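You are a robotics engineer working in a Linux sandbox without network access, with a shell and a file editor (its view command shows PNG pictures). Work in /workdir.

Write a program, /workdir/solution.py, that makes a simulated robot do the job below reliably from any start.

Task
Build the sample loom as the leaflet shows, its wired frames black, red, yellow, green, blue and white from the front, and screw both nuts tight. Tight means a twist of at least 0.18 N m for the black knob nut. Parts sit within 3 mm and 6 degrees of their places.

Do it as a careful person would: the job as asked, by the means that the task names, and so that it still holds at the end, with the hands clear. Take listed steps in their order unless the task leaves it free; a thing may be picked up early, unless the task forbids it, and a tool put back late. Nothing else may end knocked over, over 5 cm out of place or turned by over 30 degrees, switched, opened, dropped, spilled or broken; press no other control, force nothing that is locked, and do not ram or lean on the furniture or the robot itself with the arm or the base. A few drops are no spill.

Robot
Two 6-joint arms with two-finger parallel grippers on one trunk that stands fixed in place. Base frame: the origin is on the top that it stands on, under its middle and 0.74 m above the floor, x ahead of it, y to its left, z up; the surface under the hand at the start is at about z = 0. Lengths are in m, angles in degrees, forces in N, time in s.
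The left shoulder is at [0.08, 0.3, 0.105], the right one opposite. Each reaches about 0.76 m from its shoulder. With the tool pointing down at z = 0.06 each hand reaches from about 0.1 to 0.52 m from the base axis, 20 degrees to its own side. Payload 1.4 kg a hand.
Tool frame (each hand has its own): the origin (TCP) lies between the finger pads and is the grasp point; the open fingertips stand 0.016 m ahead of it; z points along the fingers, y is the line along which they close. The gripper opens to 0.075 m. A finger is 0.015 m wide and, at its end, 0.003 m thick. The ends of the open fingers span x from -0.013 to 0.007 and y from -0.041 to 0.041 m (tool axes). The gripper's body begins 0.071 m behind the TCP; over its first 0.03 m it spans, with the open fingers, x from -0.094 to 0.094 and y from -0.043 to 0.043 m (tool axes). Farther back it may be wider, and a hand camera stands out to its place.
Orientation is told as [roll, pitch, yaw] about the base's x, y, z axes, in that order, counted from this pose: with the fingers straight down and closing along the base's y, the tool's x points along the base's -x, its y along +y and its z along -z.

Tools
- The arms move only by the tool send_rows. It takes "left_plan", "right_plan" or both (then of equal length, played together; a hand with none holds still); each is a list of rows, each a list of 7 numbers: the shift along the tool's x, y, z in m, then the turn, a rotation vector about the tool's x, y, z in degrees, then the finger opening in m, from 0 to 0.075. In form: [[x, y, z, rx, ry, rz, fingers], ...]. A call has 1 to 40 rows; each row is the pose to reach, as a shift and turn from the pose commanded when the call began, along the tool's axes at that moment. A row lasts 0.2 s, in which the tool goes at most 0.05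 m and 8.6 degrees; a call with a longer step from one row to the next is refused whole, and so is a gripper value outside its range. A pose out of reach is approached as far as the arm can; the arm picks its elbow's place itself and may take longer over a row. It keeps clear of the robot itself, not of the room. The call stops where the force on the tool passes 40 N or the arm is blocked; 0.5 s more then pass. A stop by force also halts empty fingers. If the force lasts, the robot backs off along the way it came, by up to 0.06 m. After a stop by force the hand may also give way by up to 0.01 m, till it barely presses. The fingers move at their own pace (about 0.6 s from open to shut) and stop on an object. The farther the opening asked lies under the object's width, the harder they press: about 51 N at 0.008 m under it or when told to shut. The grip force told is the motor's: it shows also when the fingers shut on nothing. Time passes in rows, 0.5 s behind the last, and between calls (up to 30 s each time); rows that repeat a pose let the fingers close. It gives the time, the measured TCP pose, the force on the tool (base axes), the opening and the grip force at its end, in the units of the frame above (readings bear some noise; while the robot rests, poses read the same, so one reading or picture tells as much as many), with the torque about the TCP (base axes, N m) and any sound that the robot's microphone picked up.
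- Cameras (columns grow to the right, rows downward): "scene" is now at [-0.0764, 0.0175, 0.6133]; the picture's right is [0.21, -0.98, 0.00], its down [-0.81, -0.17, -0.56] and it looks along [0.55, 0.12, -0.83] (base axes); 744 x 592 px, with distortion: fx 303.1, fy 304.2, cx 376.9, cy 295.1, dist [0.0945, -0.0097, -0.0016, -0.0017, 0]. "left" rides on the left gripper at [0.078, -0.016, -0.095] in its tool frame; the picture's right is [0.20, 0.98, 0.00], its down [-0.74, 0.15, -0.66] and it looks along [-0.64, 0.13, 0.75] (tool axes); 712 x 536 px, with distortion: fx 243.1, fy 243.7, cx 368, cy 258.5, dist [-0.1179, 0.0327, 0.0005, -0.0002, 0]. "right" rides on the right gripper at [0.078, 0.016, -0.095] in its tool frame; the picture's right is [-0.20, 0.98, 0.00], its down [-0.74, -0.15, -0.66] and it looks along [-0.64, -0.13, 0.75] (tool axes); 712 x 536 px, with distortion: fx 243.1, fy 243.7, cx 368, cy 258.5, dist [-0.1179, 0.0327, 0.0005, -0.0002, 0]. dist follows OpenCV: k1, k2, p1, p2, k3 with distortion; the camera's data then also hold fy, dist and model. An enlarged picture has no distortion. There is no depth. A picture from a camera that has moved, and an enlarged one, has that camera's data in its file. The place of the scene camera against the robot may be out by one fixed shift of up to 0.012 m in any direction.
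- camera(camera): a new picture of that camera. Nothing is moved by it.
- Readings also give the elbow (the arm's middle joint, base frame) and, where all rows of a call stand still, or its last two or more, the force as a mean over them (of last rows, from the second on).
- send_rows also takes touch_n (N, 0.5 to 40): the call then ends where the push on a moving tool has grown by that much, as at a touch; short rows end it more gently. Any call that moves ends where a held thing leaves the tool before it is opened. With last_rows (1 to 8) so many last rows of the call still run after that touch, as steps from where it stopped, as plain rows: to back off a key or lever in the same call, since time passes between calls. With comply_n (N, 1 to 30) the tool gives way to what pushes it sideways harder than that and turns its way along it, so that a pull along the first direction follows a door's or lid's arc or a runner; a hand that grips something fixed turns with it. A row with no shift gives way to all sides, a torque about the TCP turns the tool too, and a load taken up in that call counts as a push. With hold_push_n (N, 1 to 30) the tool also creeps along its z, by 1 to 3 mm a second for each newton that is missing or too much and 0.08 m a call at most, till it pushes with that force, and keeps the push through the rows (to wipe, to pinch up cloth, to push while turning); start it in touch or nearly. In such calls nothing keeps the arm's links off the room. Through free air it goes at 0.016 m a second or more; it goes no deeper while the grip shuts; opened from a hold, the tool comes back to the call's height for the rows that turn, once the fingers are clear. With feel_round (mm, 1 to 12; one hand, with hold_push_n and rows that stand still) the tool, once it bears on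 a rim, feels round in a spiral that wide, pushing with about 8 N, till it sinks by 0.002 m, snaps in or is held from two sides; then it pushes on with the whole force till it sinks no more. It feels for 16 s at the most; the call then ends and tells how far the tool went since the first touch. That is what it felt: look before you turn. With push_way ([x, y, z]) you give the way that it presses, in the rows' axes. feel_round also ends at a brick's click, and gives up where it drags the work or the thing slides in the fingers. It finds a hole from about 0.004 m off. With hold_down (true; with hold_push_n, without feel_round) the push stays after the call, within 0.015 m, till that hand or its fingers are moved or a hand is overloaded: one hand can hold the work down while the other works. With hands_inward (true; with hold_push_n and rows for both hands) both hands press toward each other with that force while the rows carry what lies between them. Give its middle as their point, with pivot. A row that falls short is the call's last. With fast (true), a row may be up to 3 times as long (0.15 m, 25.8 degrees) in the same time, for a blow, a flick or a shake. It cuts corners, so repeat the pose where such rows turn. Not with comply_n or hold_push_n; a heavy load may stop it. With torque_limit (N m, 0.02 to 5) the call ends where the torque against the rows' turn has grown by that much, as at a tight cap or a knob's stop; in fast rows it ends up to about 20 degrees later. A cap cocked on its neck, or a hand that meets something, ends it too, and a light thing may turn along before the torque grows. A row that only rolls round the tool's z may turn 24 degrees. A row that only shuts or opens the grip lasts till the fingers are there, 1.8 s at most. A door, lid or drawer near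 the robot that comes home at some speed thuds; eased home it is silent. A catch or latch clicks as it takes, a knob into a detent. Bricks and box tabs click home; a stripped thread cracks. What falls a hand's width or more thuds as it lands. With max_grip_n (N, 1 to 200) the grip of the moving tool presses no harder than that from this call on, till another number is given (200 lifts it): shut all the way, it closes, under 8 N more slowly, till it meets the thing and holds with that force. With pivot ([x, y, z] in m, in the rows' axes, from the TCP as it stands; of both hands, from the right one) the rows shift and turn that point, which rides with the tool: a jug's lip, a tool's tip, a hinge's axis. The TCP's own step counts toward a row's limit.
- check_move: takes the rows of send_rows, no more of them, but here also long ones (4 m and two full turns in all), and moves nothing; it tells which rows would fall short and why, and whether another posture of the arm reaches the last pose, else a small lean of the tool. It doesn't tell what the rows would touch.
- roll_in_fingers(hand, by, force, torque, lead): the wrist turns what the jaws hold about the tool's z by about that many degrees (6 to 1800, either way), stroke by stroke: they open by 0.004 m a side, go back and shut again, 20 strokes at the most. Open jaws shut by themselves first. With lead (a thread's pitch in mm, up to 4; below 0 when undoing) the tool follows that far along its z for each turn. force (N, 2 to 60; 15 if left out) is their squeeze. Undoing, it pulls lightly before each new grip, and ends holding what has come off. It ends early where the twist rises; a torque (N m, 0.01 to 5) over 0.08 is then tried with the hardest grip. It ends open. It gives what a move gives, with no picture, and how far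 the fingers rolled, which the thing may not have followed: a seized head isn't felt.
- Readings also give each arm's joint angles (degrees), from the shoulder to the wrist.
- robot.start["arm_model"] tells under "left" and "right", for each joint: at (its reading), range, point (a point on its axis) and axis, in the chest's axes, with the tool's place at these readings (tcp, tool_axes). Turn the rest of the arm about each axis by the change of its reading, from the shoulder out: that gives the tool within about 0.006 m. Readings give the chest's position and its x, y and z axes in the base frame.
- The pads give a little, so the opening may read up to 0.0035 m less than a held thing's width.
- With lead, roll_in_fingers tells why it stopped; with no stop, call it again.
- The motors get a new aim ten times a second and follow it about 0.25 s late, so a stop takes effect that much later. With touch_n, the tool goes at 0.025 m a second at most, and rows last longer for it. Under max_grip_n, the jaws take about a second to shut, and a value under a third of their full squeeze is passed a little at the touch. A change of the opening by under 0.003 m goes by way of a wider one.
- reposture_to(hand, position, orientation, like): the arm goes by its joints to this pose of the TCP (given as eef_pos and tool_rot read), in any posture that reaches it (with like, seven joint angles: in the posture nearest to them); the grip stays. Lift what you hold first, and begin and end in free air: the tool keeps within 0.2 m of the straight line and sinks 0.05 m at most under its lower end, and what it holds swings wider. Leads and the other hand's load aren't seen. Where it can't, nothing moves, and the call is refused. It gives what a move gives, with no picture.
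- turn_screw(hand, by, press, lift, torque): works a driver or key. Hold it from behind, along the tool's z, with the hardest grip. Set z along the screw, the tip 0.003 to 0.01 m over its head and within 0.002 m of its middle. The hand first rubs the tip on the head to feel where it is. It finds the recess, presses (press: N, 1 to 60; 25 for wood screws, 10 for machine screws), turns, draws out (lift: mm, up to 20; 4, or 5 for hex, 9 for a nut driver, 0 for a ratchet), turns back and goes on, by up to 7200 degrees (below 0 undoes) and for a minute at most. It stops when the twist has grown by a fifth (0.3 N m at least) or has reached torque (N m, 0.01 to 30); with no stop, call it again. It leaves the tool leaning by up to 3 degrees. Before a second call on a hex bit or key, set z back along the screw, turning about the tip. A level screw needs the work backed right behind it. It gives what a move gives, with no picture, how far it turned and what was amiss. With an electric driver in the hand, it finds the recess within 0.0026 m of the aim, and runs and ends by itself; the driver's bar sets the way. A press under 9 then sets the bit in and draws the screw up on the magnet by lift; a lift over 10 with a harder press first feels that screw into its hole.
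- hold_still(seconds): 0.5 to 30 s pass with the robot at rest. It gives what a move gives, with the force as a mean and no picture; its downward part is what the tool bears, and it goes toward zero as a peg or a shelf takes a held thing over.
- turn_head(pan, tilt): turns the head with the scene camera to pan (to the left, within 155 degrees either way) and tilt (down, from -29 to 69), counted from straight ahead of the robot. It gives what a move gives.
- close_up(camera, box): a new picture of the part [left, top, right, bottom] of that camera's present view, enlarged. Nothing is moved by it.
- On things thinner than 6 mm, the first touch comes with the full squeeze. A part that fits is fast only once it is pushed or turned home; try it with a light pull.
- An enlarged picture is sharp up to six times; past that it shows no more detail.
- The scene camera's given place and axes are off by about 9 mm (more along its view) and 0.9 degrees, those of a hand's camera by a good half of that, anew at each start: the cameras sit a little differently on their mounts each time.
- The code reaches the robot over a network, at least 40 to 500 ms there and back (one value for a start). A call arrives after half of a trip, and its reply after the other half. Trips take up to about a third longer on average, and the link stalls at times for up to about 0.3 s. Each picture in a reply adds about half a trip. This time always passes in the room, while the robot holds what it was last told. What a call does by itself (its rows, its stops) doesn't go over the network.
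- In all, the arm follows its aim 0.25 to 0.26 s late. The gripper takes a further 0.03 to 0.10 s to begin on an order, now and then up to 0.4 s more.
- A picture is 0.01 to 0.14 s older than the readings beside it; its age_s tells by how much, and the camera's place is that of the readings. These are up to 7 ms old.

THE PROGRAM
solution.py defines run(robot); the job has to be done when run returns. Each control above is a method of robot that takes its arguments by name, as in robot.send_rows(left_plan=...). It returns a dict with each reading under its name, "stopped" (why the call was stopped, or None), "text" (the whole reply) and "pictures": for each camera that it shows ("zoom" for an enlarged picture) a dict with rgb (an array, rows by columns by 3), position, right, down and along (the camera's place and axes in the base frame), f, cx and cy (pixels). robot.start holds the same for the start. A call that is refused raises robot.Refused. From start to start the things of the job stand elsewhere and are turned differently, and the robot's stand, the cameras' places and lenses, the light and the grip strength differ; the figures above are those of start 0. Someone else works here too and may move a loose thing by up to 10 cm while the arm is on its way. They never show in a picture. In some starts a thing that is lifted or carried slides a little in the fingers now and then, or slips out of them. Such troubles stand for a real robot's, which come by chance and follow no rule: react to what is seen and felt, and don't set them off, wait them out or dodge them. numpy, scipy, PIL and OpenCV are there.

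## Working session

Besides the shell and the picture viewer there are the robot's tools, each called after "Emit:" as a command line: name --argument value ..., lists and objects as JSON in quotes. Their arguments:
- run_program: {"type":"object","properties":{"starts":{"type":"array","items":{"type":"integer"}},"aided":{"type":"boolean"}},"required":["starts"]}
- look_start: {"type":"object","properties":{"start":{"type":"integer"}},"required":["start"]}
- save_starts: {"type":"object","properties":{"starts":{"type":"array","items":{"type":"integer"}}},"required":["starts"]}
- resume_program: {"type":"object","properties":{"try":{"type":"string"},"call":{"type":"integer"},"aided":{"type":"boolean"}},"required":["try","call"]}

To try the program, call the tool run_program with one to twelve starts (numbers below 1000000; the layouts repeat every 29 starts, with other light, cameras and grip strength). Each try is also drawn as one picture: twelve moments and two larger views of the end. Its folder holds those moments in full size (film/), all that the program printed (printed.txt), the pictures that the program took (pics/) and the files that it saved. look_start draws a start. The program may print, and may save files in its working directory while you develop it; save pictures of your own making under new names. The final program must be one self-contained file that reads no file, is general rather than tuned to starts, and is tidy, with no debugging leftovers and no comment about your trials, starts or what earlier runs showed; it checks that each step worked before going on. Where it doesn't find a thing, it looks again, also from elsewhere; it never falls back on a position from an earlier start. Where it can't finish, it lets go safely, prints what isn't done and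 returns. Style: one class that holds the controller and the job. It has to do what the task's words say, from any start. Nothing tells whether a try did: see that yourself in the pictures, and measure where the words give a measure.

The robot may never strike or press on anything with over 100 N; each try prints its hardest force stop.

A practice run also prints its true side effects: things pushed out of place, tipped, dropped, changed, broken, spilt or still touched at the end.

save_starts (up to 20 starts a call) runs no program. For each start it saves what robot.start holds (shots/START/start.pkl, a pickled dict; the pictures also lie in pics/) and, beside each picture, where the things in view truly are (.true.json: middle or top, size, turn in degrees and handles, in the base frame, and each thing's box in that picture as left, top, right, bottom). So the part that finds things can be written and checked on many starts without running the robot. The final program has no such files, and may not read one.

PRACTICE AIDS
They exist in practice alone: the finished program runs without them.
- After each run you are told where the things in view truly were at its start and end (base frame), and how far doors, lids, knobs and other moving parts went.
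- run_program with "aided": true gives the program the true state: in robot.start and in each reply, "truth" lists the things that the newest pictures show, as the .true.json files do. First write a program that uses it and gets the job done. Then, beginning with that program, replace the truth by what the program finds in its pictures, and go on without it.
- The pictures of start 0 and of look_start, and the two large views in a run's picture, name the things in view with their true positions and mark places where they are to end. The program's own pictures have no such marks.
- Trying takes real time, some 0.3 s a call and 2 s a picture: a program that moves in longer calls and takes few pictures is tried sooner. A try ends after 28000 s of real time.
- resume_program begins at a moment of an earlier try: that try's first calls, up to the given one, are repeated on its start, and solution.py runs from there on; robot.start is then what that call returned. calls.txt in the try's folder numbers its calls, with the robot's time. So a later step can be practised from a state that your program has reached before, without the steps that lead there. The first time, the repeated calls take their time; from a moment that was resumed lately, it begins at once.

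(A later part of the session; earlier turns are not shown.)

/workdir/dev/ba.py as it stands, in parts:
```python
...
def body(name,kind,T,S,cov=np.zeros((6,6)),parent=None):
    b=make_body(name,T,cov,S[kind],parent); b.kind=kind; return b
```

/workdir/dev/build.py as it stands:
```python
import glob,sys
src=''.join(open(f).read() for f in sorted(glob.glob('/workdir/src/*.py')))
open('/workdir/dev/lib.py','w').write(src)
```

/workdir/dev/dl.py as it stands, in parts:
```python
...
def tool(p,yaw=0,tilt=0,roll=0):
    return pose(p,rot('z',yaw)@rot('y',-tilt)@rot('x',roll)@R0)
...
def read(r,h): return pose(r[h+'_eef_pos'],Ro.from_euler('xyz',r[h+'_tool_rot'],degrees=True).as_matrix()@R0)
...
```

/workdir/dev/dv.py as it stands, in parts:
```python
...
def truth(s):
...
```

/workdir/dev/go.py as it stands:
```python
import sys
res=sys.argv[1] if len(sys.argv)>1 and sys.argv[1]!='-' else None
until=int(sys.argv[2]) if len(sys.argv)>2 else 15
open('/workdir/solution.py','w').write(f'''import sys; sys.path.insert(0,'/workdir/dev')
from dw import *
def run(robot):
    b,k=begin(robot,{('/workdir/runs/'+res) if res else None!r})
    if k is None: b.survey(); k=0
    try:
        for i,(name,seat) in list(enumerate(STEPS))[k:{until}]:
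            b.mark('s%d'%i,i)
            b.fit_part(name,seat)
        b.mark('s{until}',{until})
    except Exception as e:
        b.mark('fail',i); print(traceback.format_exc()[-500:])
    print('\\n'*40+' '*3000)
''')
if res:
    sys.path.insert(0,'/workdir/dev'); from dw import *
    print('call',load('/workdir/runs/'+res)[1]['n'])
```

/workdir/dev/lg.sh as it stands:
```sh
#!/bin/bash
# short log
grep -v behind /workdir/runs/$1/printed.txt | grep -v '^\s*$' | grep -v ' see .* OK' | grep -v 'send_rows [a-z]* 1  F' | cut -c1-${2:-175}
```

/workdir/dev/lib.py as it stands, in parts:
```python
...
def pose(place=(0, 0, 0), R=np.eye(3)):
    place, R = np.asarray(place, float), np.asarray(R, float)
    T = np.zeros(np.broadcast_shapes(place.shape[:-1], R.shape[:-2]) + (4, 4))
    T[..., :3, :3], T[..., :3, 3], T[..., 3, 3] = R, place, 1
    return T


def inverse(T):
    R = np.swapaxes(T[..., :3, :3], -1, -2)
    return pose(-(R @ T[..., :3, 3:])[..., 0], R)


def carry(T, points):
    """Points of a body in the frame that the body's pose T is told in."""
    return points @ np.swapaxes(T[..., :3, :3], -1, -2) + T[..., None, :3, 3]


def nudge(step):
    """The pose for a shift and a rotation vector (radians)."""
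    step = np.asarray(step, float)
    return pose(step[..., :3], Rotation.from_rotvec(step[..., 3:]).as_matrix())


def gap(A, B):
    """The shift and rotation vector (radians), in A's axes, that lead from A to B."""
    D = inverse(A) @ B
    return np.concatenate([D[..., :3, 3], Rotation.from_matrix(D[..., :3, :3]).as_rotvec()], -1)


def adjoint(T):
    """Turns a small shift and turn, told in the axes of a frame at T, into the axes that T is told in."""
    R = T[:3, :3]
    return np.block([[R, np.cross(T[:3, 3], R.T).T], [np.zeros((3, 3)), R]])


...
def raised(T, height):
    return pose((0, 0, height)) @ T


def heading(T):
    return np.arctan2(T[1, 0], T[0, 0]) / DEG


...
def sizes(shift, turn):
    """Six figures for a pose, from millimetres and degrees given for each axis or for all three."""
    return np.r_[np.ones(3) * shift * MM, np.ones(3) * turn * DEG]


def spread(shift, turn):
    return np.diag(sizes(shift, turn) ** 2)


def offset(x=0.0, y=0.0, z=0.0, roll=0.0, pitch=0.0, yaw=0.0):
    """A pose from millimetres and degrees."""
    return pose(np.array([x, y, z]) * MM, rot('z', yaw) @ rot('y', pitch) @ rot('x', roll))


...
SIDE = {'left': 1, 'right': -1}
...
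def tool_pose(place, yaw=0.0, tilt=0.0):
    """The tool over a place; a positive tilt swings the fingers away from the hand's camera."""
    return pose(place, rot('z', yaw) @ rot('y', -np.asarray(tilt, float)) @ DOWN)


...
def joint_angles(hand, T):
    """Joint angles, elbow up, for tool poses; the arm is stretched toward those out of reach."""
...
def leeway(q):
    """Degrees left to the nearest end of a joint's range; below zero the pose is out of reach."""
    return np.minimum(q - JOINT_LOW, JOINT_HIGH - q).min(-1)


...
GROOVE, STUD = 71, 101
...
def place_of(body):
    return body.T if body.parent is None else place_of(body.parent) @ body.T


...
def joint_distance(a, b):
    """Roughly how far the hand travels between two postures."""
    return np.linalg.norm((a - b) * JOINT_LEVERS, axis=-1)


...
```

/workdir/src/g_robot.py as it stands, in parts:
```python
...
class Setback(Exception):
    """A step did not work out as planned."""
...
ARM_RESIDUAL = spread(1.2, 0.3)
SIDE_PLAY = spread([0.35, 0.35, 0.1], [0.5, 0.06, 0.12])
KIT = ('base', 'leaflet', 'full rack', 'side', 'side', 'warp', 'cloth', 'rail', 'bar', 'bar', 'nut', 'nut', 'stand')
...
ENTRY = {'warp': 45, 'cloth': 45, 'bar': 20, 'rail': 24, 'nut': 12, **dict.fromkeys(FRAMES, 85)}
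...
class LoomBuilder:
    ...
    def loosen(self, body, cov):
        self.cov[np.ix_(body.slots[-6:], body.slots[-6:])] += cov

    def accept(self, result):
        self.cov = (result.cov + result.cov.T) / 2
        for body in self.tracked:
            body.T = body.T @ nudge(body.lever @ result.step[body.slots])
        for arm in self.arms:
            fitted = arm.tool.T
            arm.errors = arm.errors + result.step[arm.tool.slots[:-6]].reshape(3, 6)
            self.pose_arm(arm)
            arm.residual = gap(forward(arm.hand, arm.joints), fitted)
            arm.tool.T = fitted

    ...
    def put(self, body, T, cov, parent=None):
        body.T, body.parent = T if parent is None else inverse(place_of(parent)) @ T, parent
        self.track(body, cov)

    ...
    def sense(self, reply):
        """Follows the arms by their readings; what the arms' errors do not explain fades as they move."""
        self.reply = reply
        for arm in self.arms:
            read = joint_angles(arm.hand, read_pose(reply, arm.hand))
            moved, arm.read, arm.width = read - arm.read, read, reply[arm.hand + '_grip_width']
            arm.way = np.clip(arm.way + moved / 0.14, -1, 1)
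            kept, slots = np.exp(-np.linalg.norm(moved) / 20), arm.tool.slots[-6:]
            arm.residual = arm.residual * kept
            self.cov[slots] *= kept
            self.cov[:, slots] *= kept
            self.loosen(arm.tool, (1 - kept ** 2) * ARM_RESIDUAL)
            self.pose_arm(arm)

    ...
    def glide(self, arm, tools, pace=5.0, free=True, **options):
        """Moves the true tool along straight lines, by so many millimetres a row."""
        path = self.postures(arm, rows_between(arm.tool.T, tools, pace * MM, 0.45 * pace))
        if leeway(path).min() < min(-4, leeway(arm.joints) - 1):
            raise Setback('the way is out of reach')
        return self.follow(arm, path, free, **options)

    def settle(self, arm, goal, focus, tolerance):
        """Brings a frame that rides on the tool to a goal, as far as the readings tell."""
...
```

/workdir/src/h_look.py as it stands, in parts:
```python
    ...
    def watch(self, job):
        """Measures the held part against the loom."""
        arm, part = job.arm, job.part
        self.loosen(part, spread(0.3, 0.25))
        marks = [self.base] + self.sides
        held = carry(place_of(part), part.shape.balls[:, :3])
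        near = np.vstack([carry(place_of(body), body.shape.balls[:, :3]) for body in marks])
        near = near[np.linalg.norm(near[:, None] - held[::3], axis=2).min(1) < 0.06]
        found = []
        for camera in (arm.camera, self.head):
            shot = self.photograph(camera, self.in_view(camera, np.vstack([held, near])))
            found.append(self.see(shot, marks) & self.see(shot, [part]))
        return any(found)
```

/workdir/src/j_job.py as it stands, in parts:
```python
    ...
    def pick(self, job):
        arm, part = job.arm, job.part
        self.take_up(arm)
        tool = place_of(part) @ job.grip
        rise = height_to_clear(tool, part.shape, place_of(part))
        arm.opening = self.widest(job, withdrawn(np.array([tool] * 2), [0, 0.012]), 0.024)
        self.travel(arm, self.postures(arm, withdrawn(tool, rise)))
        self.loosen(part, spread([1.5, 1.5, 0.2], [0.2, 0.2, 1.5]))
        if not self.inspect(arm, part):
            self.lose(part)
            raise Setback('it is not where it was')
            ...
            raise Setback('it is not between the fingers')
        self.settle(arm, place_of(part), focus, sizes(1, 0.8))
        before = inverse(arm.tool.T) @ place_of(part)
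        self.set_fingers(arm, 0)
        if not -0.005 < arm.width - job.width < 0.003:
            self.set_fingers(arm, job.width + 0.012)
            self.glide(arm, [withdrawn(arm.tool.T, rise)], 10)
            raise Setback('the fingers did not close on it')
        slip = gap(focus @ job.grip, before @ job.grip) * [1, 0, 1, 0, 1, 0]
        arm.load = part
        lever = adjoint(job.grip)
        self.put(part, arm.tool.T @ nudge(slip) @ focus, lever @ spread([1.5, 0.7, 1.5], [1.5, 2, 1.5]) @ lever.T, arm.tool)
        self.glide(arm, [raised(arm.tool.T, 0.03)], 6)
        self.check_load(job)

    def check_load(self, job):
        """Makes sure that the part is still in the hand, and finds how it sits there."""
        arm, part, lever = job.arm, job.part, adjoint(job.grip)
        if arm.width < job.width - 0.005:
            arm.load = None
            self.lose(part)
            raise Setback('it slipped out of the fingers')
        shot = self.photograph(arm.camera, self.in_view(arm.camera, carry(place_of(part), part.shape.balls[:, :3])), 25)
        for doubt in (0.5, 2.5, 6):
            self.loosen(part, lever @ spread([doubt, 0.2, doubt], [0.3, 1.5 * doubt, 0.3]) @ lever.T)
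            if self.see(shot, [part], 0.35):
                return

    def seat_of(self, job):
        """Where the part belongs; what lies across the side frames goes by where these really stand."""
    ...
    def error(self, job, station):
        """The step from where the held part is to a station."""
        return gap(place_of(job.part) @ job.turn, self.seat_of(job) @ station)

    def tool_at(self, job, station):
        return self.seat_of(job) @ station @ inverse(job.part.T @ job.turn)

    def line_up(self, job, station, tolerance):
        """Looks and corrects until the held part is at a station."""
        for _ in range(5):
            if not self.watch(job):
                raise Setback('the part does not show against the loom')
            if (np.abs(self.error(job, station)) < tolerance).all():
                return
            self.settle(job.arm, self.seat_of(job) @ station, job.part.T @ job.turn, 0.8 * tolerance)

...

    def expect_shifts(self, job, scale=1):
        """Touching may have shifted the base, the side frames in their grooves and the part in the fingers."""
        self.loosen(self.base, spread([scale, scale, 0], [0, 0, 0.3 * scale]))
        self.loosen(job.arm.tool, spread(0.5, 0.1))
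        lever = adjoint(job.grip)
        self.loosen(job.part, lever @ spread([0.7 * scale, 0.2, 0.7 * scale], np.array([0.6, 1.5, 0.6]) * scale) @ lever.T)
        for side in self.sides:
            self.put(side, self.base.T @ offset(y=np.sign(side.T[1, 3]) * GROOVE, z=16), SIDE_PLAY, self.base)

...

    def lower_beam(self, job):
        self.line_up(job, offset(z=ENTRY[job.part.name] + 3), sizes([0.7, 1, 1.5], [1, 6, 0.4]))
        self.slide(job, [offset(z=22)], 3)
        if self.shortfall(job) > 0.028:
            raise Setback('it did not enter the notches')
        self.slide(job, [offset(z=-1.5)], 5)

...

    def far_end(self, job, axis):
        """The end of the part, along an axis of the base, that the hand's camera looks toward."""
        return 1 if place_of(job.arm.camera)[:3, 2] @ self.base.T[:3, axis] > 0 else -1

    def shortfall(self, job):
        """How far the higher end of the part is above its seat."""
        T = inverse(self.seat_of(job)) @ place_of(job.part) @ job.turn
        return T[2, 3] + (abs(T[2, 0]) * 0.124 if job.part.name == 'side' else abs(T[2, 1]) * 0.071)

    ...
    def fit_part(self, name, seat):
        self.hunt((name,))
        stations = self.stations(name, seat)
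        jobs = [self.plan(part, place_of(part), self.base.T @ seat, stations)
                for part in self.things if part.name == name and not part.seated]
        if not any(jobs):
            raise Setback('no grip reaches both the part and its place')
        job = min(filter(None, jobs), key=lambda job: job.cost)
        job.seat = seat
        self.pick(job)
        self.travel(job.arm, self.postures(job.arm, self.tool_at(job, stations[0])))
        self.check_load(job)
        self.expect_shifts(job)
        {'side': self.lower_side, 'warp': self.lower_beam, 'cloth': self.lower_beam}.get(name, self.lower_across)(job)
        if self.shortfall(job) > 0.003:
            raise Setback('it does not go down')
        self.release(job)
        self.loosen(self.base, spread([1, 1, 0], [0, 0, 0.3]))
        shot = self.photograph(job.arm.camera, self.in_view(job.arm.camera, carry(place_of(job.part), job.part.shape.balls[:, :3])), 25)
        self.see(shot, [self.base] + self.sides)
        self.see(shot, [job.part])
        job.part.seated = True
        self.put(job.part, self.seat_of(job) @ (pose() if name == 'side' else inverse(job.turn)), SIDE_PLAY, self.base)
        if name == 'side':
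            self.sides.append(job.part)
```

View /workdir/runs/014_start0/film.png

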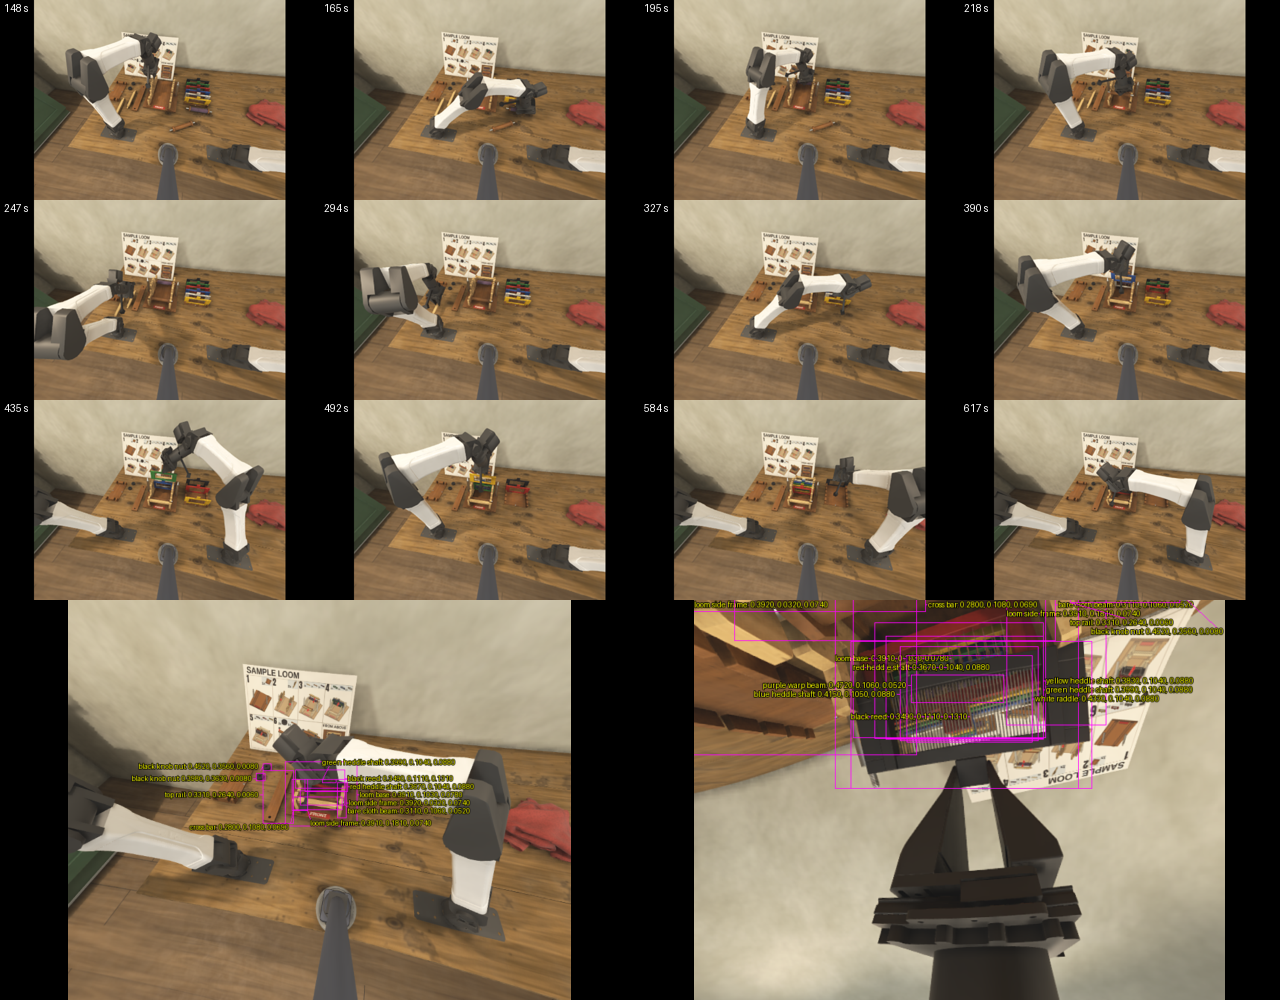

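```bash
cd /workdir; dev/lg.sh 014_start0 | grep -v settled | grep -E 'PICK| at |FAIL|STOP|Setback' | cut -c1-150
```

```text
  76  147.6 PICK warp left cost 0.5 grip [-0.   -3.08  8.12] [ 0.    0.34 -0.94] [-1.  0.  0.]
  95  174.6  at [-2.1 -0.0 56.5 | 0.30 0.03 0.42] +- [0.1 0.1 0.1 | 0.06 0.26 0.06] in hand [-0.3 -0.5 -2.2 | -1.21 0.20 0.38]
 100  178.7  at [0.7 -0.4 47.6 | -0.28 0.74 -0.12] +- [0.1 0.1 0.1 | 0.06 0.22 0.06] in hand [-0.3 -0.5 -2.2 | -1.14 0.19 0.35]
 107  184.1  at [0.5 -0.4 48.1 | -0.30 1.13 -0.27] +- [0.1 0.1 0.1 | 0.06 0.22 0.05] in hand [-0.3 -0.6 -2.2 | -1.09 0.19 0.32]
 110  188.1  at [-1.6 1.4 20.4 | 0.42 0.68 -0.00] +- [0.1 0.1 0.1 | 0.07 0.30 0.07] in hand [-0.3 -0.5 -2.3 | -1.24 0.11 0.33]
 113  191.8  at [-0.2 0.7 0.2 | 0.05 -0.20 -0.03] +- [0.1 0.1 0.1 | 0.08 0.34 0.07] in hand [-0.3 -0.6 -2.3 | -1.07 0.14 0.18]
 116  196.7 PICK cloth left cost 0.1 grip [-0.   -2.33  9.03] [ 0.    0.26 -0.97] [-1.  0.  0.]
 130  218.4  at [-0.2 -2.0 63.4 | -0.48 -0.49 0.11] +- [0.1 0.1 0.1 | 0.07 0.26 0.05] in hand [0.8 -0.3 0.8 | -0.23 0.70 -0.25]
 137  225.6  at [0.4 0.4 48.5 | -0.23 -0.03 0.04] +- [0.1 0.1 0.1 | 0.07 0.23 0.05] in hand [0.9 -0.3 0.8 | -0.16 0.76 -0.37]
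 140  229.6  at [0.1 0.9 21.8 | -0.09 0.07 0.18] +- [0.1 0.1 0.1 | 0.08 0.30 0.06] in hand [0.8 -0.4 0.7 | -0.24 0.73 -0.32]
 143  233.8   see scene cloth FAIL score 0.29 sup 0.34 n 186 [0.0 0.0 0.0 | 0.00 0.00 0.00] cpu 0.0
 143  233.8  at [0.3 0.8 0.9 | 0.41 -0.20 0.15] +- [0.1 0.2 0.2 | 0.13 0.49 0.09] in hand [0.2 -0.2 1.6 | 0.02 0.29 -0.38]
 146  239.2 PICK bar left cost 1.7 grip [-0.   -5.79 11.18] [ 0.    0.64 -0.77] [-1.  0.  0.]
 159  263.0  at [-0.4 1.0 39.4 | -0.16 -1.78 0.15] +- [0.1 0.1 0.1 | 0.10 0.34 0.10] in hand [0.0 0.4 1.0 | 2.52 0.16 -2.15]
 162  266.2  at [-0.3 3.0 29.9 | 2.75 -0.38 0.12] +- [0.1 0.1 0.1 | 0.09 0.28 0.09] in hand [0.1 0.4 1.1 | 2.52 0.08 -2.22]
 165  268.3  at [-0.1 2.9 29.4 | 2.76 -0.48 -0.00] +- [0.1 0.1 0.1 | 0.09 0.27 0.09] in hand [0.1 0.5 1.1 | 2.54 0.08 -2.26]
 168  273.3  at [-0.0 -1.0 1.1 | 0.29 0.49 -0.17] +- [0.1 0.1 0.1 | 0.10 0.42 0.11] in hand [-0.2 0.4 1.2 | 2.78 0.16 -2.52]
 171  275.5  at [0.0 -0.9 0.2 | -0.27 -0.55 -0.19] +- [0.1 0.1 0.1 | 0.10 0.44 0.11] in hand [-0.2 0.4 1.1 | 3.00 0.21 -2.73]
 174  279.4 PICK bar left cost 0.9 grip [ 0.  0. 11.] [ 0.  0. -1.] [-1.  0.  0.]
 186  300.6  at [1.0 -0.4 34.8 | 1.25 0.38 0.07] +- [0.1 0.1 0.1 | 0.10 0.32 0.06] in hand [0.9 0.3 2.3 | 3.52 -0.15 0.15]
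 191  305.3  at [0.1 2.9 27.1 | 3.51 -0.09 -0.07] +- [0.1 0.1 0.1 | 0.10 0.30 0.06] in hand [0.9 0.3 2.1 | 3.80 -0.16 0.09]
 194  310.0  at [0.2 -0.8 4.7 | 0.30 -0.71 0.13] +- [0.1 0.1 0.2 | 0.14 0.42 0.09] in hand [0.8 0.2 2.0 | 4.26 -0.05 -0.01]
 197  312.4  at [0.2 -0.3 0.4 | 0.03 -0.77 0.16] +- [0.1 0.1 0.2 | 0.15 0.44 0.09] in hand [0.8 0.2 2.1 | 4.65 -0.17 -0.02]
 200  316.4 PICK white left cost 1.6 grip [-6.89  0.   79.96] [ 0.77  0.   -0.64] [0. 1. 0.]
 218  340.4  at [-1.9 -0.1 97.5 | 0.41 0.21 -0.18] +- [0.1 0.1 0.1 | 0.06 0.13 0.09] in hand [-0.0 -0.0 1.3 | -0.06 0.11 0.07]
 226  347.2  at [-0.1 -3.5 92.6 | -2.57 0.59 0.03] +- [0.1 0.1 0.1 | 0.06 0.12 0.08] in hand [-0.1 -0.0 1.2 | 0.01 0.18 0.03]
 229  352.1  at [0.6 -1.0 69.6 | -0.25 0.02 0.08] +- [0.1 0.1 0.1 | 0.06 0.13 0.09] in hand [-0.2 -0.1 1.3 | -0.15 0.23 -0.05]
 232  357.1  at [0.3 -0.9 0.1 | 0.15 0.12 -0.05] +- [0.1 0.1 0.1 | 0.07 0.15 0.11] in hand [-0.0 -0.1 1.0 | -0.13 0.19 -0.10]
 235  361.2 PICK blue left cost 2.1 grip [-7.37  0.   79.17] [ 0.82  0.   -0.57] [0. 1. 0.]
 248  381.4  at [1.1 -3.3 100.7 | -0.10 -0.61 -0.72] +- [0.1 0.1 0.1 | 0.05 0.12 0.07] in hand [-0.1 -0.2 -0.2 | -0.25 0.01 -0.30]
 252  384.9  at [0.0 -2.5 93.0 | -2.39 0.30 0.09] +- [0.1 0.0 0.1 | 0.04 0.11 0.07] in hand [-0.1 -0.1 -0.2 | -0.17 0.01 -0.26]
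 255  389.7  at [-0.2 0.3 71.2 | -0.50 -0.23 0.20] +- [0.1 0.1 0.1 | 0.05 0.13 0.08] in hand [-0.1 -0.1 -0.1 | -0.16 0.03 -0.28]
 258  394.6  at [-0.4 -0.7 0.8 | -0.20 -0.22 0.08] +- [0.1 0.1 0.1 | 0.06 0.14 0.12] in hand [-0.3 -0.0 0.1 | -0.27 0.21 -0.38]
 261  398.7 PICK green right cost 2.7 grip [-0.   -6.89 69.96] [ 0.    0.77 -0.64] [-1.  0.  0.]
 283  435.4  at [-0.2 -3.8 100.6 | -0.13 -0.34 0.28] +- [0.1 0.1 0.1 | 0.06 0.06 0.06] in hand [-1.1 -0.3 -1.1 | -0.05 0.13 0.45]
 290  441.8  at [0.1 -3.4 92.0 | -2.28 -0.37 -0.04] +- [0.1 0.1 0.1 | 0.05 0.06 0.05] in hand [-1.1 -0.2 -1.0 | 0.02 0.13 0.45]
 293  446.5  at [-0.3 0.1 68.5 | -0.63 0.06 -0.06] +- [0.1 0.1 0.1 | 0.05 0.06 0.05] in hand [-1.2 -0.2 -0.9 | 0.06 0.14 0.42]
 295  451.6   see right green FAIL None [0.0 0.0 0.0 | 0.00 0.00 0.00] cpu 0.0
 296  451.6  at [-0.2 -1.0 0.3 | 0.02 0.14 0.13] +- [0.3 0.1 0.3 | 0.11 0.10 0.11] in hand [-1.1 -0.1 -0.9 | 0.22 0.09 0.50]
 299  456.5   see right green FAIL None [0.0 0.0 0.0 | 0.00 0.00 0.00] cpu 0.0
 299  456.5 PICK yellow left cost 1.5 grip [-6.36  0.   80.63] [ 0.71  0.   -0.71] [0. 1. 0.]
 314  492.4  at [-4.1 -1.4 94.9 | 0.53 0.74 0.03] +- [0.1 0.1 0.1 | 0.04 0.08 0.06] in hand [-0.0 -0.1 0.1 | -0.08 0.73 -0.35]
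 323  500.6  at [-0.7 -2.9 92.0 | -2.78 0.59 0.08] +- [0.1 0.0 0.1 | 0.04 0.08 0.06] in hand [-0.0 -0.1 0.1 | 0.00 0.71 -0.33]
 326  502.5  at [0.0 -3.5 93.3 | -2.99 0.31 0.04] +- [0.1 0.0 0.1 | 0.04 0.08 0.06] in hand [-0.1 -0.1 0.1 | 0.00 0.76 -0.34]
 329  507.3  at [0.4 0.6 67.3 | 0.14 0.40 0.02] +- [0.1 0.0 0.1 | 0.05 0.09 0.07] in hand [0.1 -0.1 0.0 | 0.01 0.69 -0.36]
 332  512.2  at [0.6 -0.7 0.3 | -0.14 -0.33 0.13] +- [0.1 0.1 0.1 | 0.06 0.12 0.09] in hand [0.1 -0.1 -0.0 | 0.05 0.70 -0.42]
 335  516.3 PICK red right cost 1.6 grip [-0.   -6.36 70.63] [ 0.    0.71 -0.71] [-1.  0.  0.]
 350  547.0  at [-0.7 -1.2 97.7 | -0.51 -0.17 0.44] +- [0.1 0.1 0.1 | 0.05 0.06 0.05] in hand [0.7 -0.2 -0.9 | 0.01 -0.03 0.35]
 359  554.3  at [1.4 -1.1 94.4 | -2.01 -0.86 -0.05] +- [0.1 0.1 0.1 | 0.05 0.06 0.05] in hand [0.9 -0.3 -0.5 | 0.01 0.29 0.46]
 363  557.1  at [-0.3 -3.4 93.8 | -2.64 -0.37 -0.05] +- [0.1 0.1 0.1 | 0.05 0.06 0.04] in hand [0.9 -0.3 -0.4 | 0.02 0.34 0.52]
 366  561.9  at [-0.3 -0.9 70.3 | -0.57 0.40 -0.16] +- [0.1 0.1 0.1 | 0.05 0.06 0.04] in hand [0.8 -0.1 -0.7 | 0.02 0.23 0.39]
 369  566.9  at [-0.0 -0.9 0.4 | 0.25 -0.09 -0.05] +- [0.1 0.1 0.2 | 0.10 0.09 0.09] in hand [0.7 -0.1 -0.8 | 0.05 0.20 0.46]
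 372  572.1 PICK black right cost 2.3 grip [-7.37  0.   79.17] [ 0.82  0.   -0.57] [0. 1. 0.]
 389  595.4  at [-2.8 0.5 95.5 | -0.11 0.80 0.18] +- [0.1 0.1 0.1 | 0.05 0.14 0.08] in hand [-0.3 -0.2 -0.7 | 0.12 -0.39 -0.08]
 394  599.9  at [0.1 2.7 93.8 | 2.36 1.05 -0.22] +- [0.1 0.1 0.1 | 0.05 0.11 0.07] in hand [-0.4 -0.2 -0.7 | 0.14 -0.33 -0.04]
 396  599.9  at [0.1 2.7 93.8 | 2.35 1.04 -0.24] +- [0.1 0.1 0.1 | 0.05 0.11 0.07] in hand [-0.4 -0.2 -0.7 | 0.13 -0.32 -0.04]
 398  599.9  at [0.1 2.6 93.8 | 2.35 1.04 -0.24] +- [0.1 0.1 0.1 | 0.05 0.11 0.07] in hand [-0.4 -0.2 -0.7 | 0.13 -0.31 -0.03]
 400  599.9  at [0.2 2.5 93.8 | 2.33 1.03 -0.26] +- [0.1 0.1 0.1 | 0.05 0.11 0.07] in hand [-0.4 -0.2 -0.7 | 0.12 -0.30 -0.02]
 407  610.7  at [-1.9 0.4 68.6 | 0.01 0.35 0.41] +- [0.1 0.1 0.1 | 0.05 0.16 0.08] in hand [-0.4 -0.1 -0.7 | 0.19 -0.39 0.05]
 410  616.1   see scene black FAIL None [0.0 0.0 0.0 | 0.00 0.00 0.00] cpu 0.0
 410  616.1  at [-0.2 12.2 43.3 | 5.30 0.37 0.49] +- [0.2 0.1 0.1 | 0.08 0.23 0.15] in hand [0.1 0.1 -0.4 | 1.33 -4.80 -0.06]
    raise Setback('it does not go down')
lib.Setback: it does not go down
```

```bash
cd /workdir; python3 - <<'E'
p='/workdir/src/j_job.py';s=open(p).read()
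a=s.index("        slip = gap(focus @ job.grip");b=s.index("        self.glide(arm, [raised(arm.tool.T, 0.03)], 6)")
s=s[:a]+'''        slip = gap(pose(), before @ job.grip) * SLIDES
        self.put(part, arm.tool.T @ nudge(slip) @ focus, spread([1.5, 0.3, 1.5], [0.5, 2, 0.5]), arm.tool)
        arm.load, part.lever = part, adjoint(job.grip)
'''+s[b:]
s=s.replace('''        arm, part, lever = job.arm, job.part, adjoint(job.grip)
''','''        arm, part = job.arm, job.part
''')
s=s.replace("            self.loosen(part, lever @ spread([doubt, 0.2, doubt], [0.3, 1.5 * doubt, 0.3]) @ lever.T)\n","            self.expect_slip(job, doubt)\n")
s=s.replace('''        lever = adjoint(job.grip)
        self.loosen(job.part, lever @ spread([0.7 * scale, 0.2, 0.7 * scale], np.array([0.6, 1.5, 0.6]) * scale) @ lever.T)
''','''        self.expect_slip(job, 0.8 * scale)
''')
s=s.replace('''    def expect_shifts(self''','''    def expect_slip(self, job, slip):
        """A held part can slide and turn between the pads; every other way they bring it back to the middle."""
        kept = 0.6 + 0.4 * SLIDES
        job.part.T = nudge(gap(pose(), job.part.T @ job.grip) * kept) @ inverse(job.grip)
        self.fade(job.part, kept, spread([slip, 0.25, slip], [0.4, 1.6 * slip, 0.4]))

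    def expect_shifts(self''')
a=s.index("    def lower_beam");b=s.index("    def far_end")
s=s[:a]+'''    def descend(self, job, stations):
        """Goes down through stations in short moves, and gives up as soon as the readings show the part held up."""
        for station in stations:
            self.glide(job.arm, [self.tool_at(job, station)], 4, False)
            if self.error(job, station)[2] < -0.0055:
                break
        self.measure(job)

    def lower_beam(self, job):
        self.line_up(job, offset(z=ENTRY[job.part.name] + 3), sizes([0.7, 1, 1.5], [1, 6, 0.4]))
        self.descend(job, [offset(z=z) for z in (37, 27, 18, 10, -1.5)])

    def lower_across(self, job):
        """One end goes into its notch first and is moved up to its side frame, which leaves room for the other."""
        entry, end = ENTRY[job.part.name], self.far_end(job, 1)
        self.line_up(job, offset(y=-3 * end, z=entry + 8, roll=-3 * end), sizes([0.7, 1.2, 1.5], [0.8, 1.2, 0.4]))
        inward = -0.8 * np.sign(job.seat[0, 3]) * (job.part.name in ('black', 'white'))
        inside = offset(inward / 2, 0.7 * end, entry - 12)
        self.slide(job, [offset(y=-3 * end, z=entry - 0.5, roll=-3 * end), offset(y=1.3 * end, z=entry - 1, roll=-3 * end), inside], 2)
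        if self.shortfall(job) > inside[2, 3] + 0.006:
            raise Setback('it did not enter the notches')
        self.descend(job, [offset(inward * (z > 40), z=z) for z in (57, 45, 30, 14, -1.5) if z < entry - 18])

    def lower_rail(self, job):
        """One hole goes over its stud first; the other follows as the rail is brought level."""
        end = self.far_end(job, 1)
        hole = offset(y=STUD * end)

        def station(z, roll):
            return hole @ offset(z=z, roll=-roll * end) @ inverse(hole)

        self.line_up(job, station(26.5, 2.5), sizes([0.45, 0.45, 1], [0.6, 1.5, 0.25]), hole)
        self.slide(job, [station(18.5, 2.5)], 2)
        if (inverse(self.seat_of(job)) @ place_of(job.part) @ job.turn @ hole)[2, 3] > 0.0225:
            raise Setback('the first hole missed its stud')
        self.line_up(job, station(18, 2.5), sizes([0.45, 1.5, 1.2], [0.8, 1.5, 0.4]), inverse(hole))
        self.descend(job, [station(15, 0.3), station(7, 0), offset(z=-1.5)])

'''+s[b:]
s=s.replace("{'side': self.lower_side, 'warp'","{'side': self.lower_side, 'rail': self.lower_rail, 'warp'")
a=s.index("    def line_up");b=s.index("    def expect_slip")
s=s[:a]+'''    def line_up(self, job, station, tolerance, focus=pose()):
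        """Looks and corrects until the held part is at a station, judged at a point of the part."""
        for _ in range(4):
            if not self.watch(job):
                raise Setback('the part does not show against the loom')
            before, goal = job.arm.read, self.seat_of(job) @ station @ focus
            if (np.abs(gap(place_of(job.part) @ job.turn @ focus, goal)) > tolerance).any():
                self.settle(job.arm, goal, job.part.T @ job.turn @ focus, 0.85 * tolerance)
            if joint_distance(job.arm.read, before) < 0.003:
                return

    def slide(self, job, stations, pace=3.0):
        """Leads the held part through stations where it may touch the loom."""
        self.glide(job.arm, [self.tool_at(job, station) for station in stations], pace, False)
        self.measure(job)

    def measure(self, job):
        self.expect_shifts(job)
        if not self.watch(job):
            self.expect_shifts(job, 3)
            self.watch(job)

'''+s[b:]
open(p,'w').write(s)
p='/workdir/src/g_robot.py';s=open(p).read()
s=s.replace('''    def accept(self''','''    def fade(self, body, kept, cov):
        """Forgets a share of what was known of a body's pose."""
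        slots = body.slots[-6:]
        self.cov[slots] *= np.reshape(kept, (-1, 1))
        self.cov[:, slots] *= kept
        self.loosen(body, cov)

    def accept(self''')
s=s.replace('''            kept, slots = np.exp(-np.linalg.norm(moved) / 20), arm.tool.slots[-6:]
            arm.residual = arm.residual * kept
            self.cov[slots] *= kept
            self.cov[:, slots] *= kept
            self.loosen(arm.tool, (1 - kept ** 2) * ARM_RESIDUAL)
''','''            kept = np.exp(-np.linalg.norm(moved) / 20)
            arm.residual = arm.residual * kept
            self.fade(arm.tool, kept, (1 - kept ** 2) * ARM_RESIDUAL)
''')
s=s.replace("        body.T, body.parent = T if parent is None else inverse(place_of(parent)) @ T, parent\n","        body.T, body.parent, body.lever = T if parent is None else inverse(place_of(parent)) @ T, parent, np.eye(6)\n")
s=s.replace("SIDE_PLAY =","SLIDES = np.array([1, 0, 1, 0, 1, 0])\nSIDE_PLAY =",1)
open(p,'w').write(s)
p='/workdir/src/h_look.py';s=open(p).read()
s=s.replace("        self.loosen(part, spread(0.3, 0.25))\n        marks","        self.expect_slip(job, 0.3)\n        marks")
open(p,'w').write(s)
E
python3 dev/build.py;python3 dev/go.py 014_start0/state_s11.pkl 13; sed -n 1,3p runs/014_start0/calls.txt; tail -1 runs/014_start0/calls.txt
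```

```text
call 372
1 2.8 s send_rows
2 5.0 s send_rows
3 11.8 s send_rows
410 616.7 s close_up
```

Emit:
resume_program --try "014_start0" --call 372

```text
start 0: the program ran to its end; ended at 687 s after 88 calls; force stops 0; side effects: none; picture: runs/015_start0/film.png
truly, at the start (base frame, m): loom base middle [0.391, 0.103, 0.078], turned -90.0 degrees; loom side frame middle [0.355, 0.474, 0.064], turned -90.0 degrees; loom side frame middle [0.355, 0.422, 0.064], turned -90.0 degrees; red heddle shaft middle [0.457, -0.142, 0.047], turned -90.0 degrees; yellow heddle shaft middle [0.352, -0.142, 0.047], turned -90.0 degrees; green heddle shaft middle [0.492, -0.142, 0.047], turned -90.0 degrees; blue heddle shaft middle [0.422, -0.142, 0.047], turned -90.0 degrees; black reed middle [0.527, -0.142, 0.047], turned -90.0 degrees; white raddle middle [0.387, -0.142, 0.047], turned -90.0 degrees; purple warp beam middle [0.3, -0.16, 0.016], turned -89.0 degrees; bare cloth beam middle [0.165, -0.063, 0.016], turned 120.0 degrees; cross bar middle [0.305, 0.316, 0.008], turned 0.0 degrees; cross bar middle [0.22, 0.369, 0.008], turned -178.0 degrees; top rail middle [0.331, 0.264, 0.006], turned 0.0 degrees; black knob nut middle [0.398, 0.363, 0.008], turned -113.0 degrees; black knob nut middle [0.452, 0.356, 0.008], turned -70.0 degrees
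truly, at the end (base frame, m): loom base middle [0.391, 0.103, 0.078], turned -90.0 degrees; loom side frame middle [0.391, 0.174, 0.074], turned -90.0 degrees; loom side frame middle [0.392, 0.032, 0.074], turned -90.0 degrees; red heddle shaft middle [0.367, 0.102, 0.087], turned -90.0 degrees; yellow heddle shaft middle [0.383, 0.103, 0.087], turned -90.0 degrees; green heddle shaft middle [0.399, 0.102, 0.087], turned -90.0 degrees; blue heddle shaft middle [0.415, 0.103, 0.087], turned -90.0 degrees; black reed middle [0.349, 0.102, 0.087], turned -90.0 degrees; white raddle middle [0.433, 0.102, 0.087], turned -90.0 degrees; purple warp beam middle [0.472, 0.104, 0.051], turned -90.0 degrees; bare cloth beam middle [0.311, 0.102, 0.051], turned 90.0 degrees; cross bar middle [0.502, 0.102, 0.068], turned -90.0 degrees; cross bar middle [0.28, 0.102, 0.068], turned 90.0 degrees; top rail middle [0.392, 0.103, 0.137], turned -90.0 degrees; black knob nut middle [0.398, 0.363, 0.008], turned -113.0 degrees; black knob nut middle [0.452, 0.356, 0.008], turned -70.0 degrees
```

```bash
cd /workdir; dev/lg.sh 015_start0 | grep -v settled | cut -c1-150 | tail -52; ls runs/015_start0/dbg/*.jpg | tail -12
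```

```text
 372  572.0 MARK s11
 372  572.0 PICK black right cost 2.3 grip [-7.37  0.   79.17] [ 0.82  0.   -0.57] [0. 1. 0.]
 373  577.0    . send_rows right 20  F [1.7, 0.4, -0.2] M [-0.04, 0.03, 0.01] w 0.0462 0.1 
 375  579.5    . send_rows right 6  F [-0.2, -1.3, 0.8] M [-0.01, 0.03, 0.05] w 0.0462 0.0 
 381  585.8    . send_rows right 7  F [-0.7, -0.2, -0.3] M [-0.01, -0.04, 0.02] w 0.021 50.8 
 383  593.4    . send_rows right 31  F [0.2, 0.0, -0.7] M [0.0, -0.01, 0.03] w 0.021 51.0 
 386  593.4  at [-2.5 0.7 96.9 | 0.09 0.61 0.10] +- [0.1 0.1 0.1 | 0.05 0.14 0.07] in hand [-0.9 -0.1 -0.4 | 0.09 -0.17 0.11]
 395  601.1  at [-0.3 2.7 92.4 | 2.07 1.48 -0.06] +- [0.1 0.1 0.1 | 0.05 0.11 0.07] in hand [-1.0 -0.1 -0.3 | -0.02 -0.05 0.10]
 397  606.6    . send_rows right 15  F [-0.3, -1.7, -0.6] M [0.03, -0.01, 0.0] w 0.021 51.0 
 399  606.6  at [-0.7 0.3 71.6 | 0.35 0.16 0.29] +- [0.1 0.1 0.1 | 0.05 0.15 0.08] in hand [-0.9 -0.1 -0.4 | 0.09 -0.08 0.17]
 400  609.4    . send_rows right 5  F [1.1, 2.3, 1.7] M [-0.01, 0.02, -0.03] w 0.021 50.9 
 401  611.0    . send_rows right 5  F [0.3, 2.0, 0.9] M [-0.01, 0.01, 0.0] w 0.021 51.2 
 402  613.0    . send_rows right 6  F [0.2, 1.7, 0.9] M [-0.03, 0.0, 0.04] w 0.021 51.1 
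 403  614.9    . send_rows right 6  F [0.9, 1.4, -0.4] M [-0.03, -0.02, 0.03] w 0.021 51.1 
 404  616.7    . send_rows right 6  F [0.8, 2.0, 1.5] M [-0.1, 0.02, 0.0] w 0.021 50.7 
 406  616.7  at [-0.2 -0.6 0.4 | -0.02 -0.22 0.02] +- [0.2 0.1 0.1 | 0.07 0.20 0.13] in hand [-1.0 0.0 -0.4 | 0.08 0.07 0.16]
 408  620.6    . send_rows right 6  F [0.1, -2.1, -1.2] M [0.05, -0.01, 0.0] w 0.0381 0.1 
 409  620.6 MARK s12
 409  620.6 PICK rail left cost 1.4 grip [-0.   -5.79 12.68] [ 0.    0.64 -0.77] [-1.  0.  0.]
 410  630.6    . send_rows right 40  F [0.2, -1.0, -0.3] M [-0.02, -0.03, -0.03] w 0.0381 0.0 
 411  633.0    . send_rows right 9  F [-0.6, -1.1, -0.1] M [-0.01, -0.01, -0.03] w 0.0381 0.1 
 412  641.7    . send_rows left 40  F [0.8, 0.5, 0.8] M [-0.01, 0.06, -0.04] w 0.064 0.1 
 415  644.6    . send_rows left 5  F [-0.3, 0.1, 0.7] M [-0.01, 0.03, 0.03] w 0.064 0.0 
 419  648.8    . send_rows left 6  F [0.1, 0.0, -2.1] M [0.0, 0.02, 0.0] w 0.0388 50.8 
 421  656.7    . send_rows left 32  F [-1.9, 1.3, -2.2] M [0.04, 0.02, 0.02] w 0.0388 50.9 
 424  656.7  at [-0.0 3.0 39.6 | 0.82 -0.14 0.72] +- [0.1 0.1 0.1 | 0.06 0.16 0.07] in hand [0.8 -0.1 0.9 | -0.26 0.28 0.04]
 433  663.8  at [-0.3 0.6 33.9 | 2.49 -0.99 0.26] +- [0.1 0.1 0.1 | 0.06 0.15 0.07] in hand [0.7 -0.1 0.8 | -0.27 0.30 -0.04]
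 438  669.8    . send_rows left 6  F [-0.6, 0.7, -0.8] M [0.04, 0.04, 0.02] w 0.0388 51.2 
 440  669.8  at [-0.3 0.4 18.7 | 2.81 0.54 0.08] +- [0.2 0.1 0.1 | 0.06 0.15 0.08] in hand [0.7 -0.1 1.0 | -0.40 0.33 0.12]
 442  669.8  at [-0.3 0.5 18.7 | 2.82 0.56 0.12] +- [0.1 0.1 0.1 | 0.06 0.15 0.07] in hand [0.7 -0.1 0.9 | -0.43 0.32 0.14]
 451  677.4  at [-0.2 -0.8 23.6 | 2.67 -0.62 -0.08] +- [0.1 0.1 0.1 | 0.06 0.15 0.06] in hand [0.7 -0.1 0.9 | -0.37 0.31 0.03]
 453  680.3    . send_rows left 3  F [0.9, -1.3, -0.7] M [0.04, 0.02, 0.02] w 0.0388 51.4 
 454  681.5    . send_rows left 3  F [1.0, -1.3, 0.2] M [0.04, 0.0, 0.0] w 0.0388 50.7 
 455  682.7    . send_rows left 3  F [2.2, -0.3, 1.4] M [-0.02, 0.02, -0.02] w 0.0388 50.4 
 457  682.7  at [0.4 0.1 0.4 | -0.05 -0.14 0.24] +- [0.1 0.1 0.1 | 0.06 0.16 0.06] in hand [0.8 -0.0 1.0 | -0.32 0.31 0.06]
 459  686.5    . send_rows left 5  F [-2.1, 1.3, -1.0] M [0.03, -0.05, 0.04] w 0.056 0.2 
 460  686.5 MARK s13
runs/015_start0/dbg/0442_3_scene_base+side+side.jpg
runs/015_start0/dbg/0442_4_scene_rail.jpg
runs/015_start0/dbg/0450_5_left_base+side+side.jpg
runs/015_start0/dbg/0450_6_left_rail.jpg
runs/015_start0/dbg/0451_7_scene_base+side+side.jpg
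runs/015_start0/dbg/0451_8_scene_rail.jpg
runs/015_start0/dbg/0456_0_left_rail.jpg
runs/015_start0/dbg/0456_9_left_base+side+side.jpg
runs/015_start0/dbg/0457_1_scene_base+side+side.jpg
runs/015_start0/dbg/0457_2_scene_rail.jpg
runs/015_start0/dbg/0460_3_left_base+side+side.jpg
runs/015_start0/dbg/0460_4_left_rail.jpg
```

```bash
cd /workdir; cat > dev/n1.py <<'E'
from dv import *
for s in range(29):
    base=[T for k,T in truth(s) if k=='base'][0]
    row=[]
    for side in(-1,1):
        p=carry(base,np.array([[0,side*.101,.175]]))[0]
        for hand in SIDE:
            r=[]
            for tilt in(0,10,20,30):
                yaws=np.arange(-180,180,5)
                T=tool_pose(np.tile(p,(len(yaws),1)),yaws,tilt*np.ones(len(yaws)))
                ok=leeway(joint_angles(hand,T))>4
                o=np.r_[ok,ok];best=c=0
                for v in o: c=c+1 if v else 0;best=max(best,c)
                r.append(min(best,72)*5)
            row.append('%s%s'%(hand[0],r))
    print(s,(base[:2,3]*1000).round(),round(heading(base)),*row)
E
cd dev; python3 n1.py
```

```text
0 [391. 103.] 0 l[0, 0, 70, 120] r[0, 0, 60, 120] l[0, 95, 140, 150] r[0, 0, 0, 0]
1 [376. 225.] -1 l[0, 70, 135, 145] r[0, 0, 0, 0] l[0, 125, 145, 155] r[0, 0, 0, 0]
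2 [389. 135.] -3 l[0, 0, 100, 130] r[0, 0, 0, 105] l[0, 105, 145, 150] r[0, 0, 0, 0]
3 [380. -57.] -4 l[0, 0, 0, 0] r[0, 95, 145, 150] l[0, 0, 105, 130] r[0, 0, 0, 100]
4 [376. 148.] 1 l[0, 0, 110, 135] r[0, 0, 0, 100] l[0, 125, 145, 155] r[0, 0, 0, 0]
5 [365. 225.] 1 l[0, 85, 135, 145] r[0, 0, 0, 0] l[0, 135, 155, 155] r[0, 0, 0, 0]
6 [370.  97.] 0 l[0, 0, 85, 125] r[0, 0, 90, 125] l[0, 120, 150, 150] r[0, 0, 0, 0]
7 [385.  30.] -3 l[0, 0, 0, 85] r[0, 0, 120, 140] l[0, 35, 130, 145] r[0, 0, 0, 0]
8 [345. 128.] -1 l[0, 0, 120, 140] r[0, 0, 85, 125] l[0, 135, 150, 155] r[0, 0, 0, 0]
9 [365.  40.] 0 l[0, 0, 0, 105] r[0, 0, 120, 140] l[0, 100, 140, 150] r[0, 0, 0, 0]
10 [389. 105.] -1 l[0, 0, 75, 120] r[0, 0, 70, 120] l[0, 95, 145, 150] r[0, 0, 0, 0]
11 [380.   1.] -2 l[0, 0, 0, 40] r[0, 0, 130, 140] l[0, 0, 130, 145] r[0, 0, 0, 0]
12 [381. 138.] 1 l[0, 0, 105, 135] r[0, 0, 0, 105] l[0, 115, 145, 150] r[0, 0, 0, 0]
13 [342. 146.] -1 l[0, 0, 130, 140] r[0, 0, 70, 120] l[0, 135, 155, 155] r[0, 0, 0, 0]
14 [349. 250.] 2 l[0, 110, 150, 150] r[0, 0, 0, 0] l[0, 135, 155, 155] r[0, 0, 0, 0]
15 [336.  84.] 2 l[0, 0, 100, 130] r[0, 0, 115, 135] l[0, 130, 150, 150] r[0, 0, 0, 0]
16 [374.  53.] -1 l[0, 0, 0, 110] r[0, 0, 115, 135] l[0, 95, 145, 145] r[0, 0, 0, 0]
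17 [370. 145.] -1 l[0, 0, 115, 135] r[0, 0, 20, 110] l[0, 125, 145, 155] r[0, 0, 0, 0]
18 [384.  48.] 3 l[0, 0, 0, 95] r[0, 0, 110, 130] l[0, 85, 140, 145] r[0, 0, 0, 0]
19 [375. 227.] -1 l[0, 75, 135, 145] r[0, 0, 0, 0] l[0, 125, 145, 155] r[0, 0, 0, 0]
20 [365.  44.] -1 l[0, 0, 0, 105] r[0, 0, 125, 140] l[0, 100, 140, 150] r[0, 0, 0, 0]
21 [374.  71.] 0 l[0, 0, 50, 115] r[0, 0, 105, 135] l[0, 100, 140, 150] r[0, 0, 0, 0]
22 [347.  39.] 0 l[0, 0, 20, 110] r[0, 25, 135, 145] l[0, 115, 145, 150] r[0, 0, 0, 0]
23 [387.  -6.] 4 l[0, 0, 0, 0] r[0, 0, 125, 145] l[0, 0, 130, 140] r[0, 0, 0, 45]
24 [374. 335.] 4 l[0, 115, 145, 150] r[0, 0, 0, 0] l[0, 110, 145, 150] r[0, 0, 0, 0]
25 [361.  53.] -1 l[0, 0, 35, 115] r[0, 0, 125, 140] l[0, 105, 145, 150] r[0, 0, 0, 0]
26 [380.  46.] 2 l[0, 0, 0, 100] r[0, 0, 110, 140] l[0, 85, 140, 150] r[0, 0, 0, 0]
27 [387.  51.] -2 l[0, 0, 0, 100] r[0, 0, 110, 135] l[0, 65, 135, 145] r[0, 0, 0, 0]
28 [351. 151.] 1 l[0, 0, 125, 145] r[0, 0, 45, 115] l[0, 135, 155, 155] r[0, 0, 0, 0]
```

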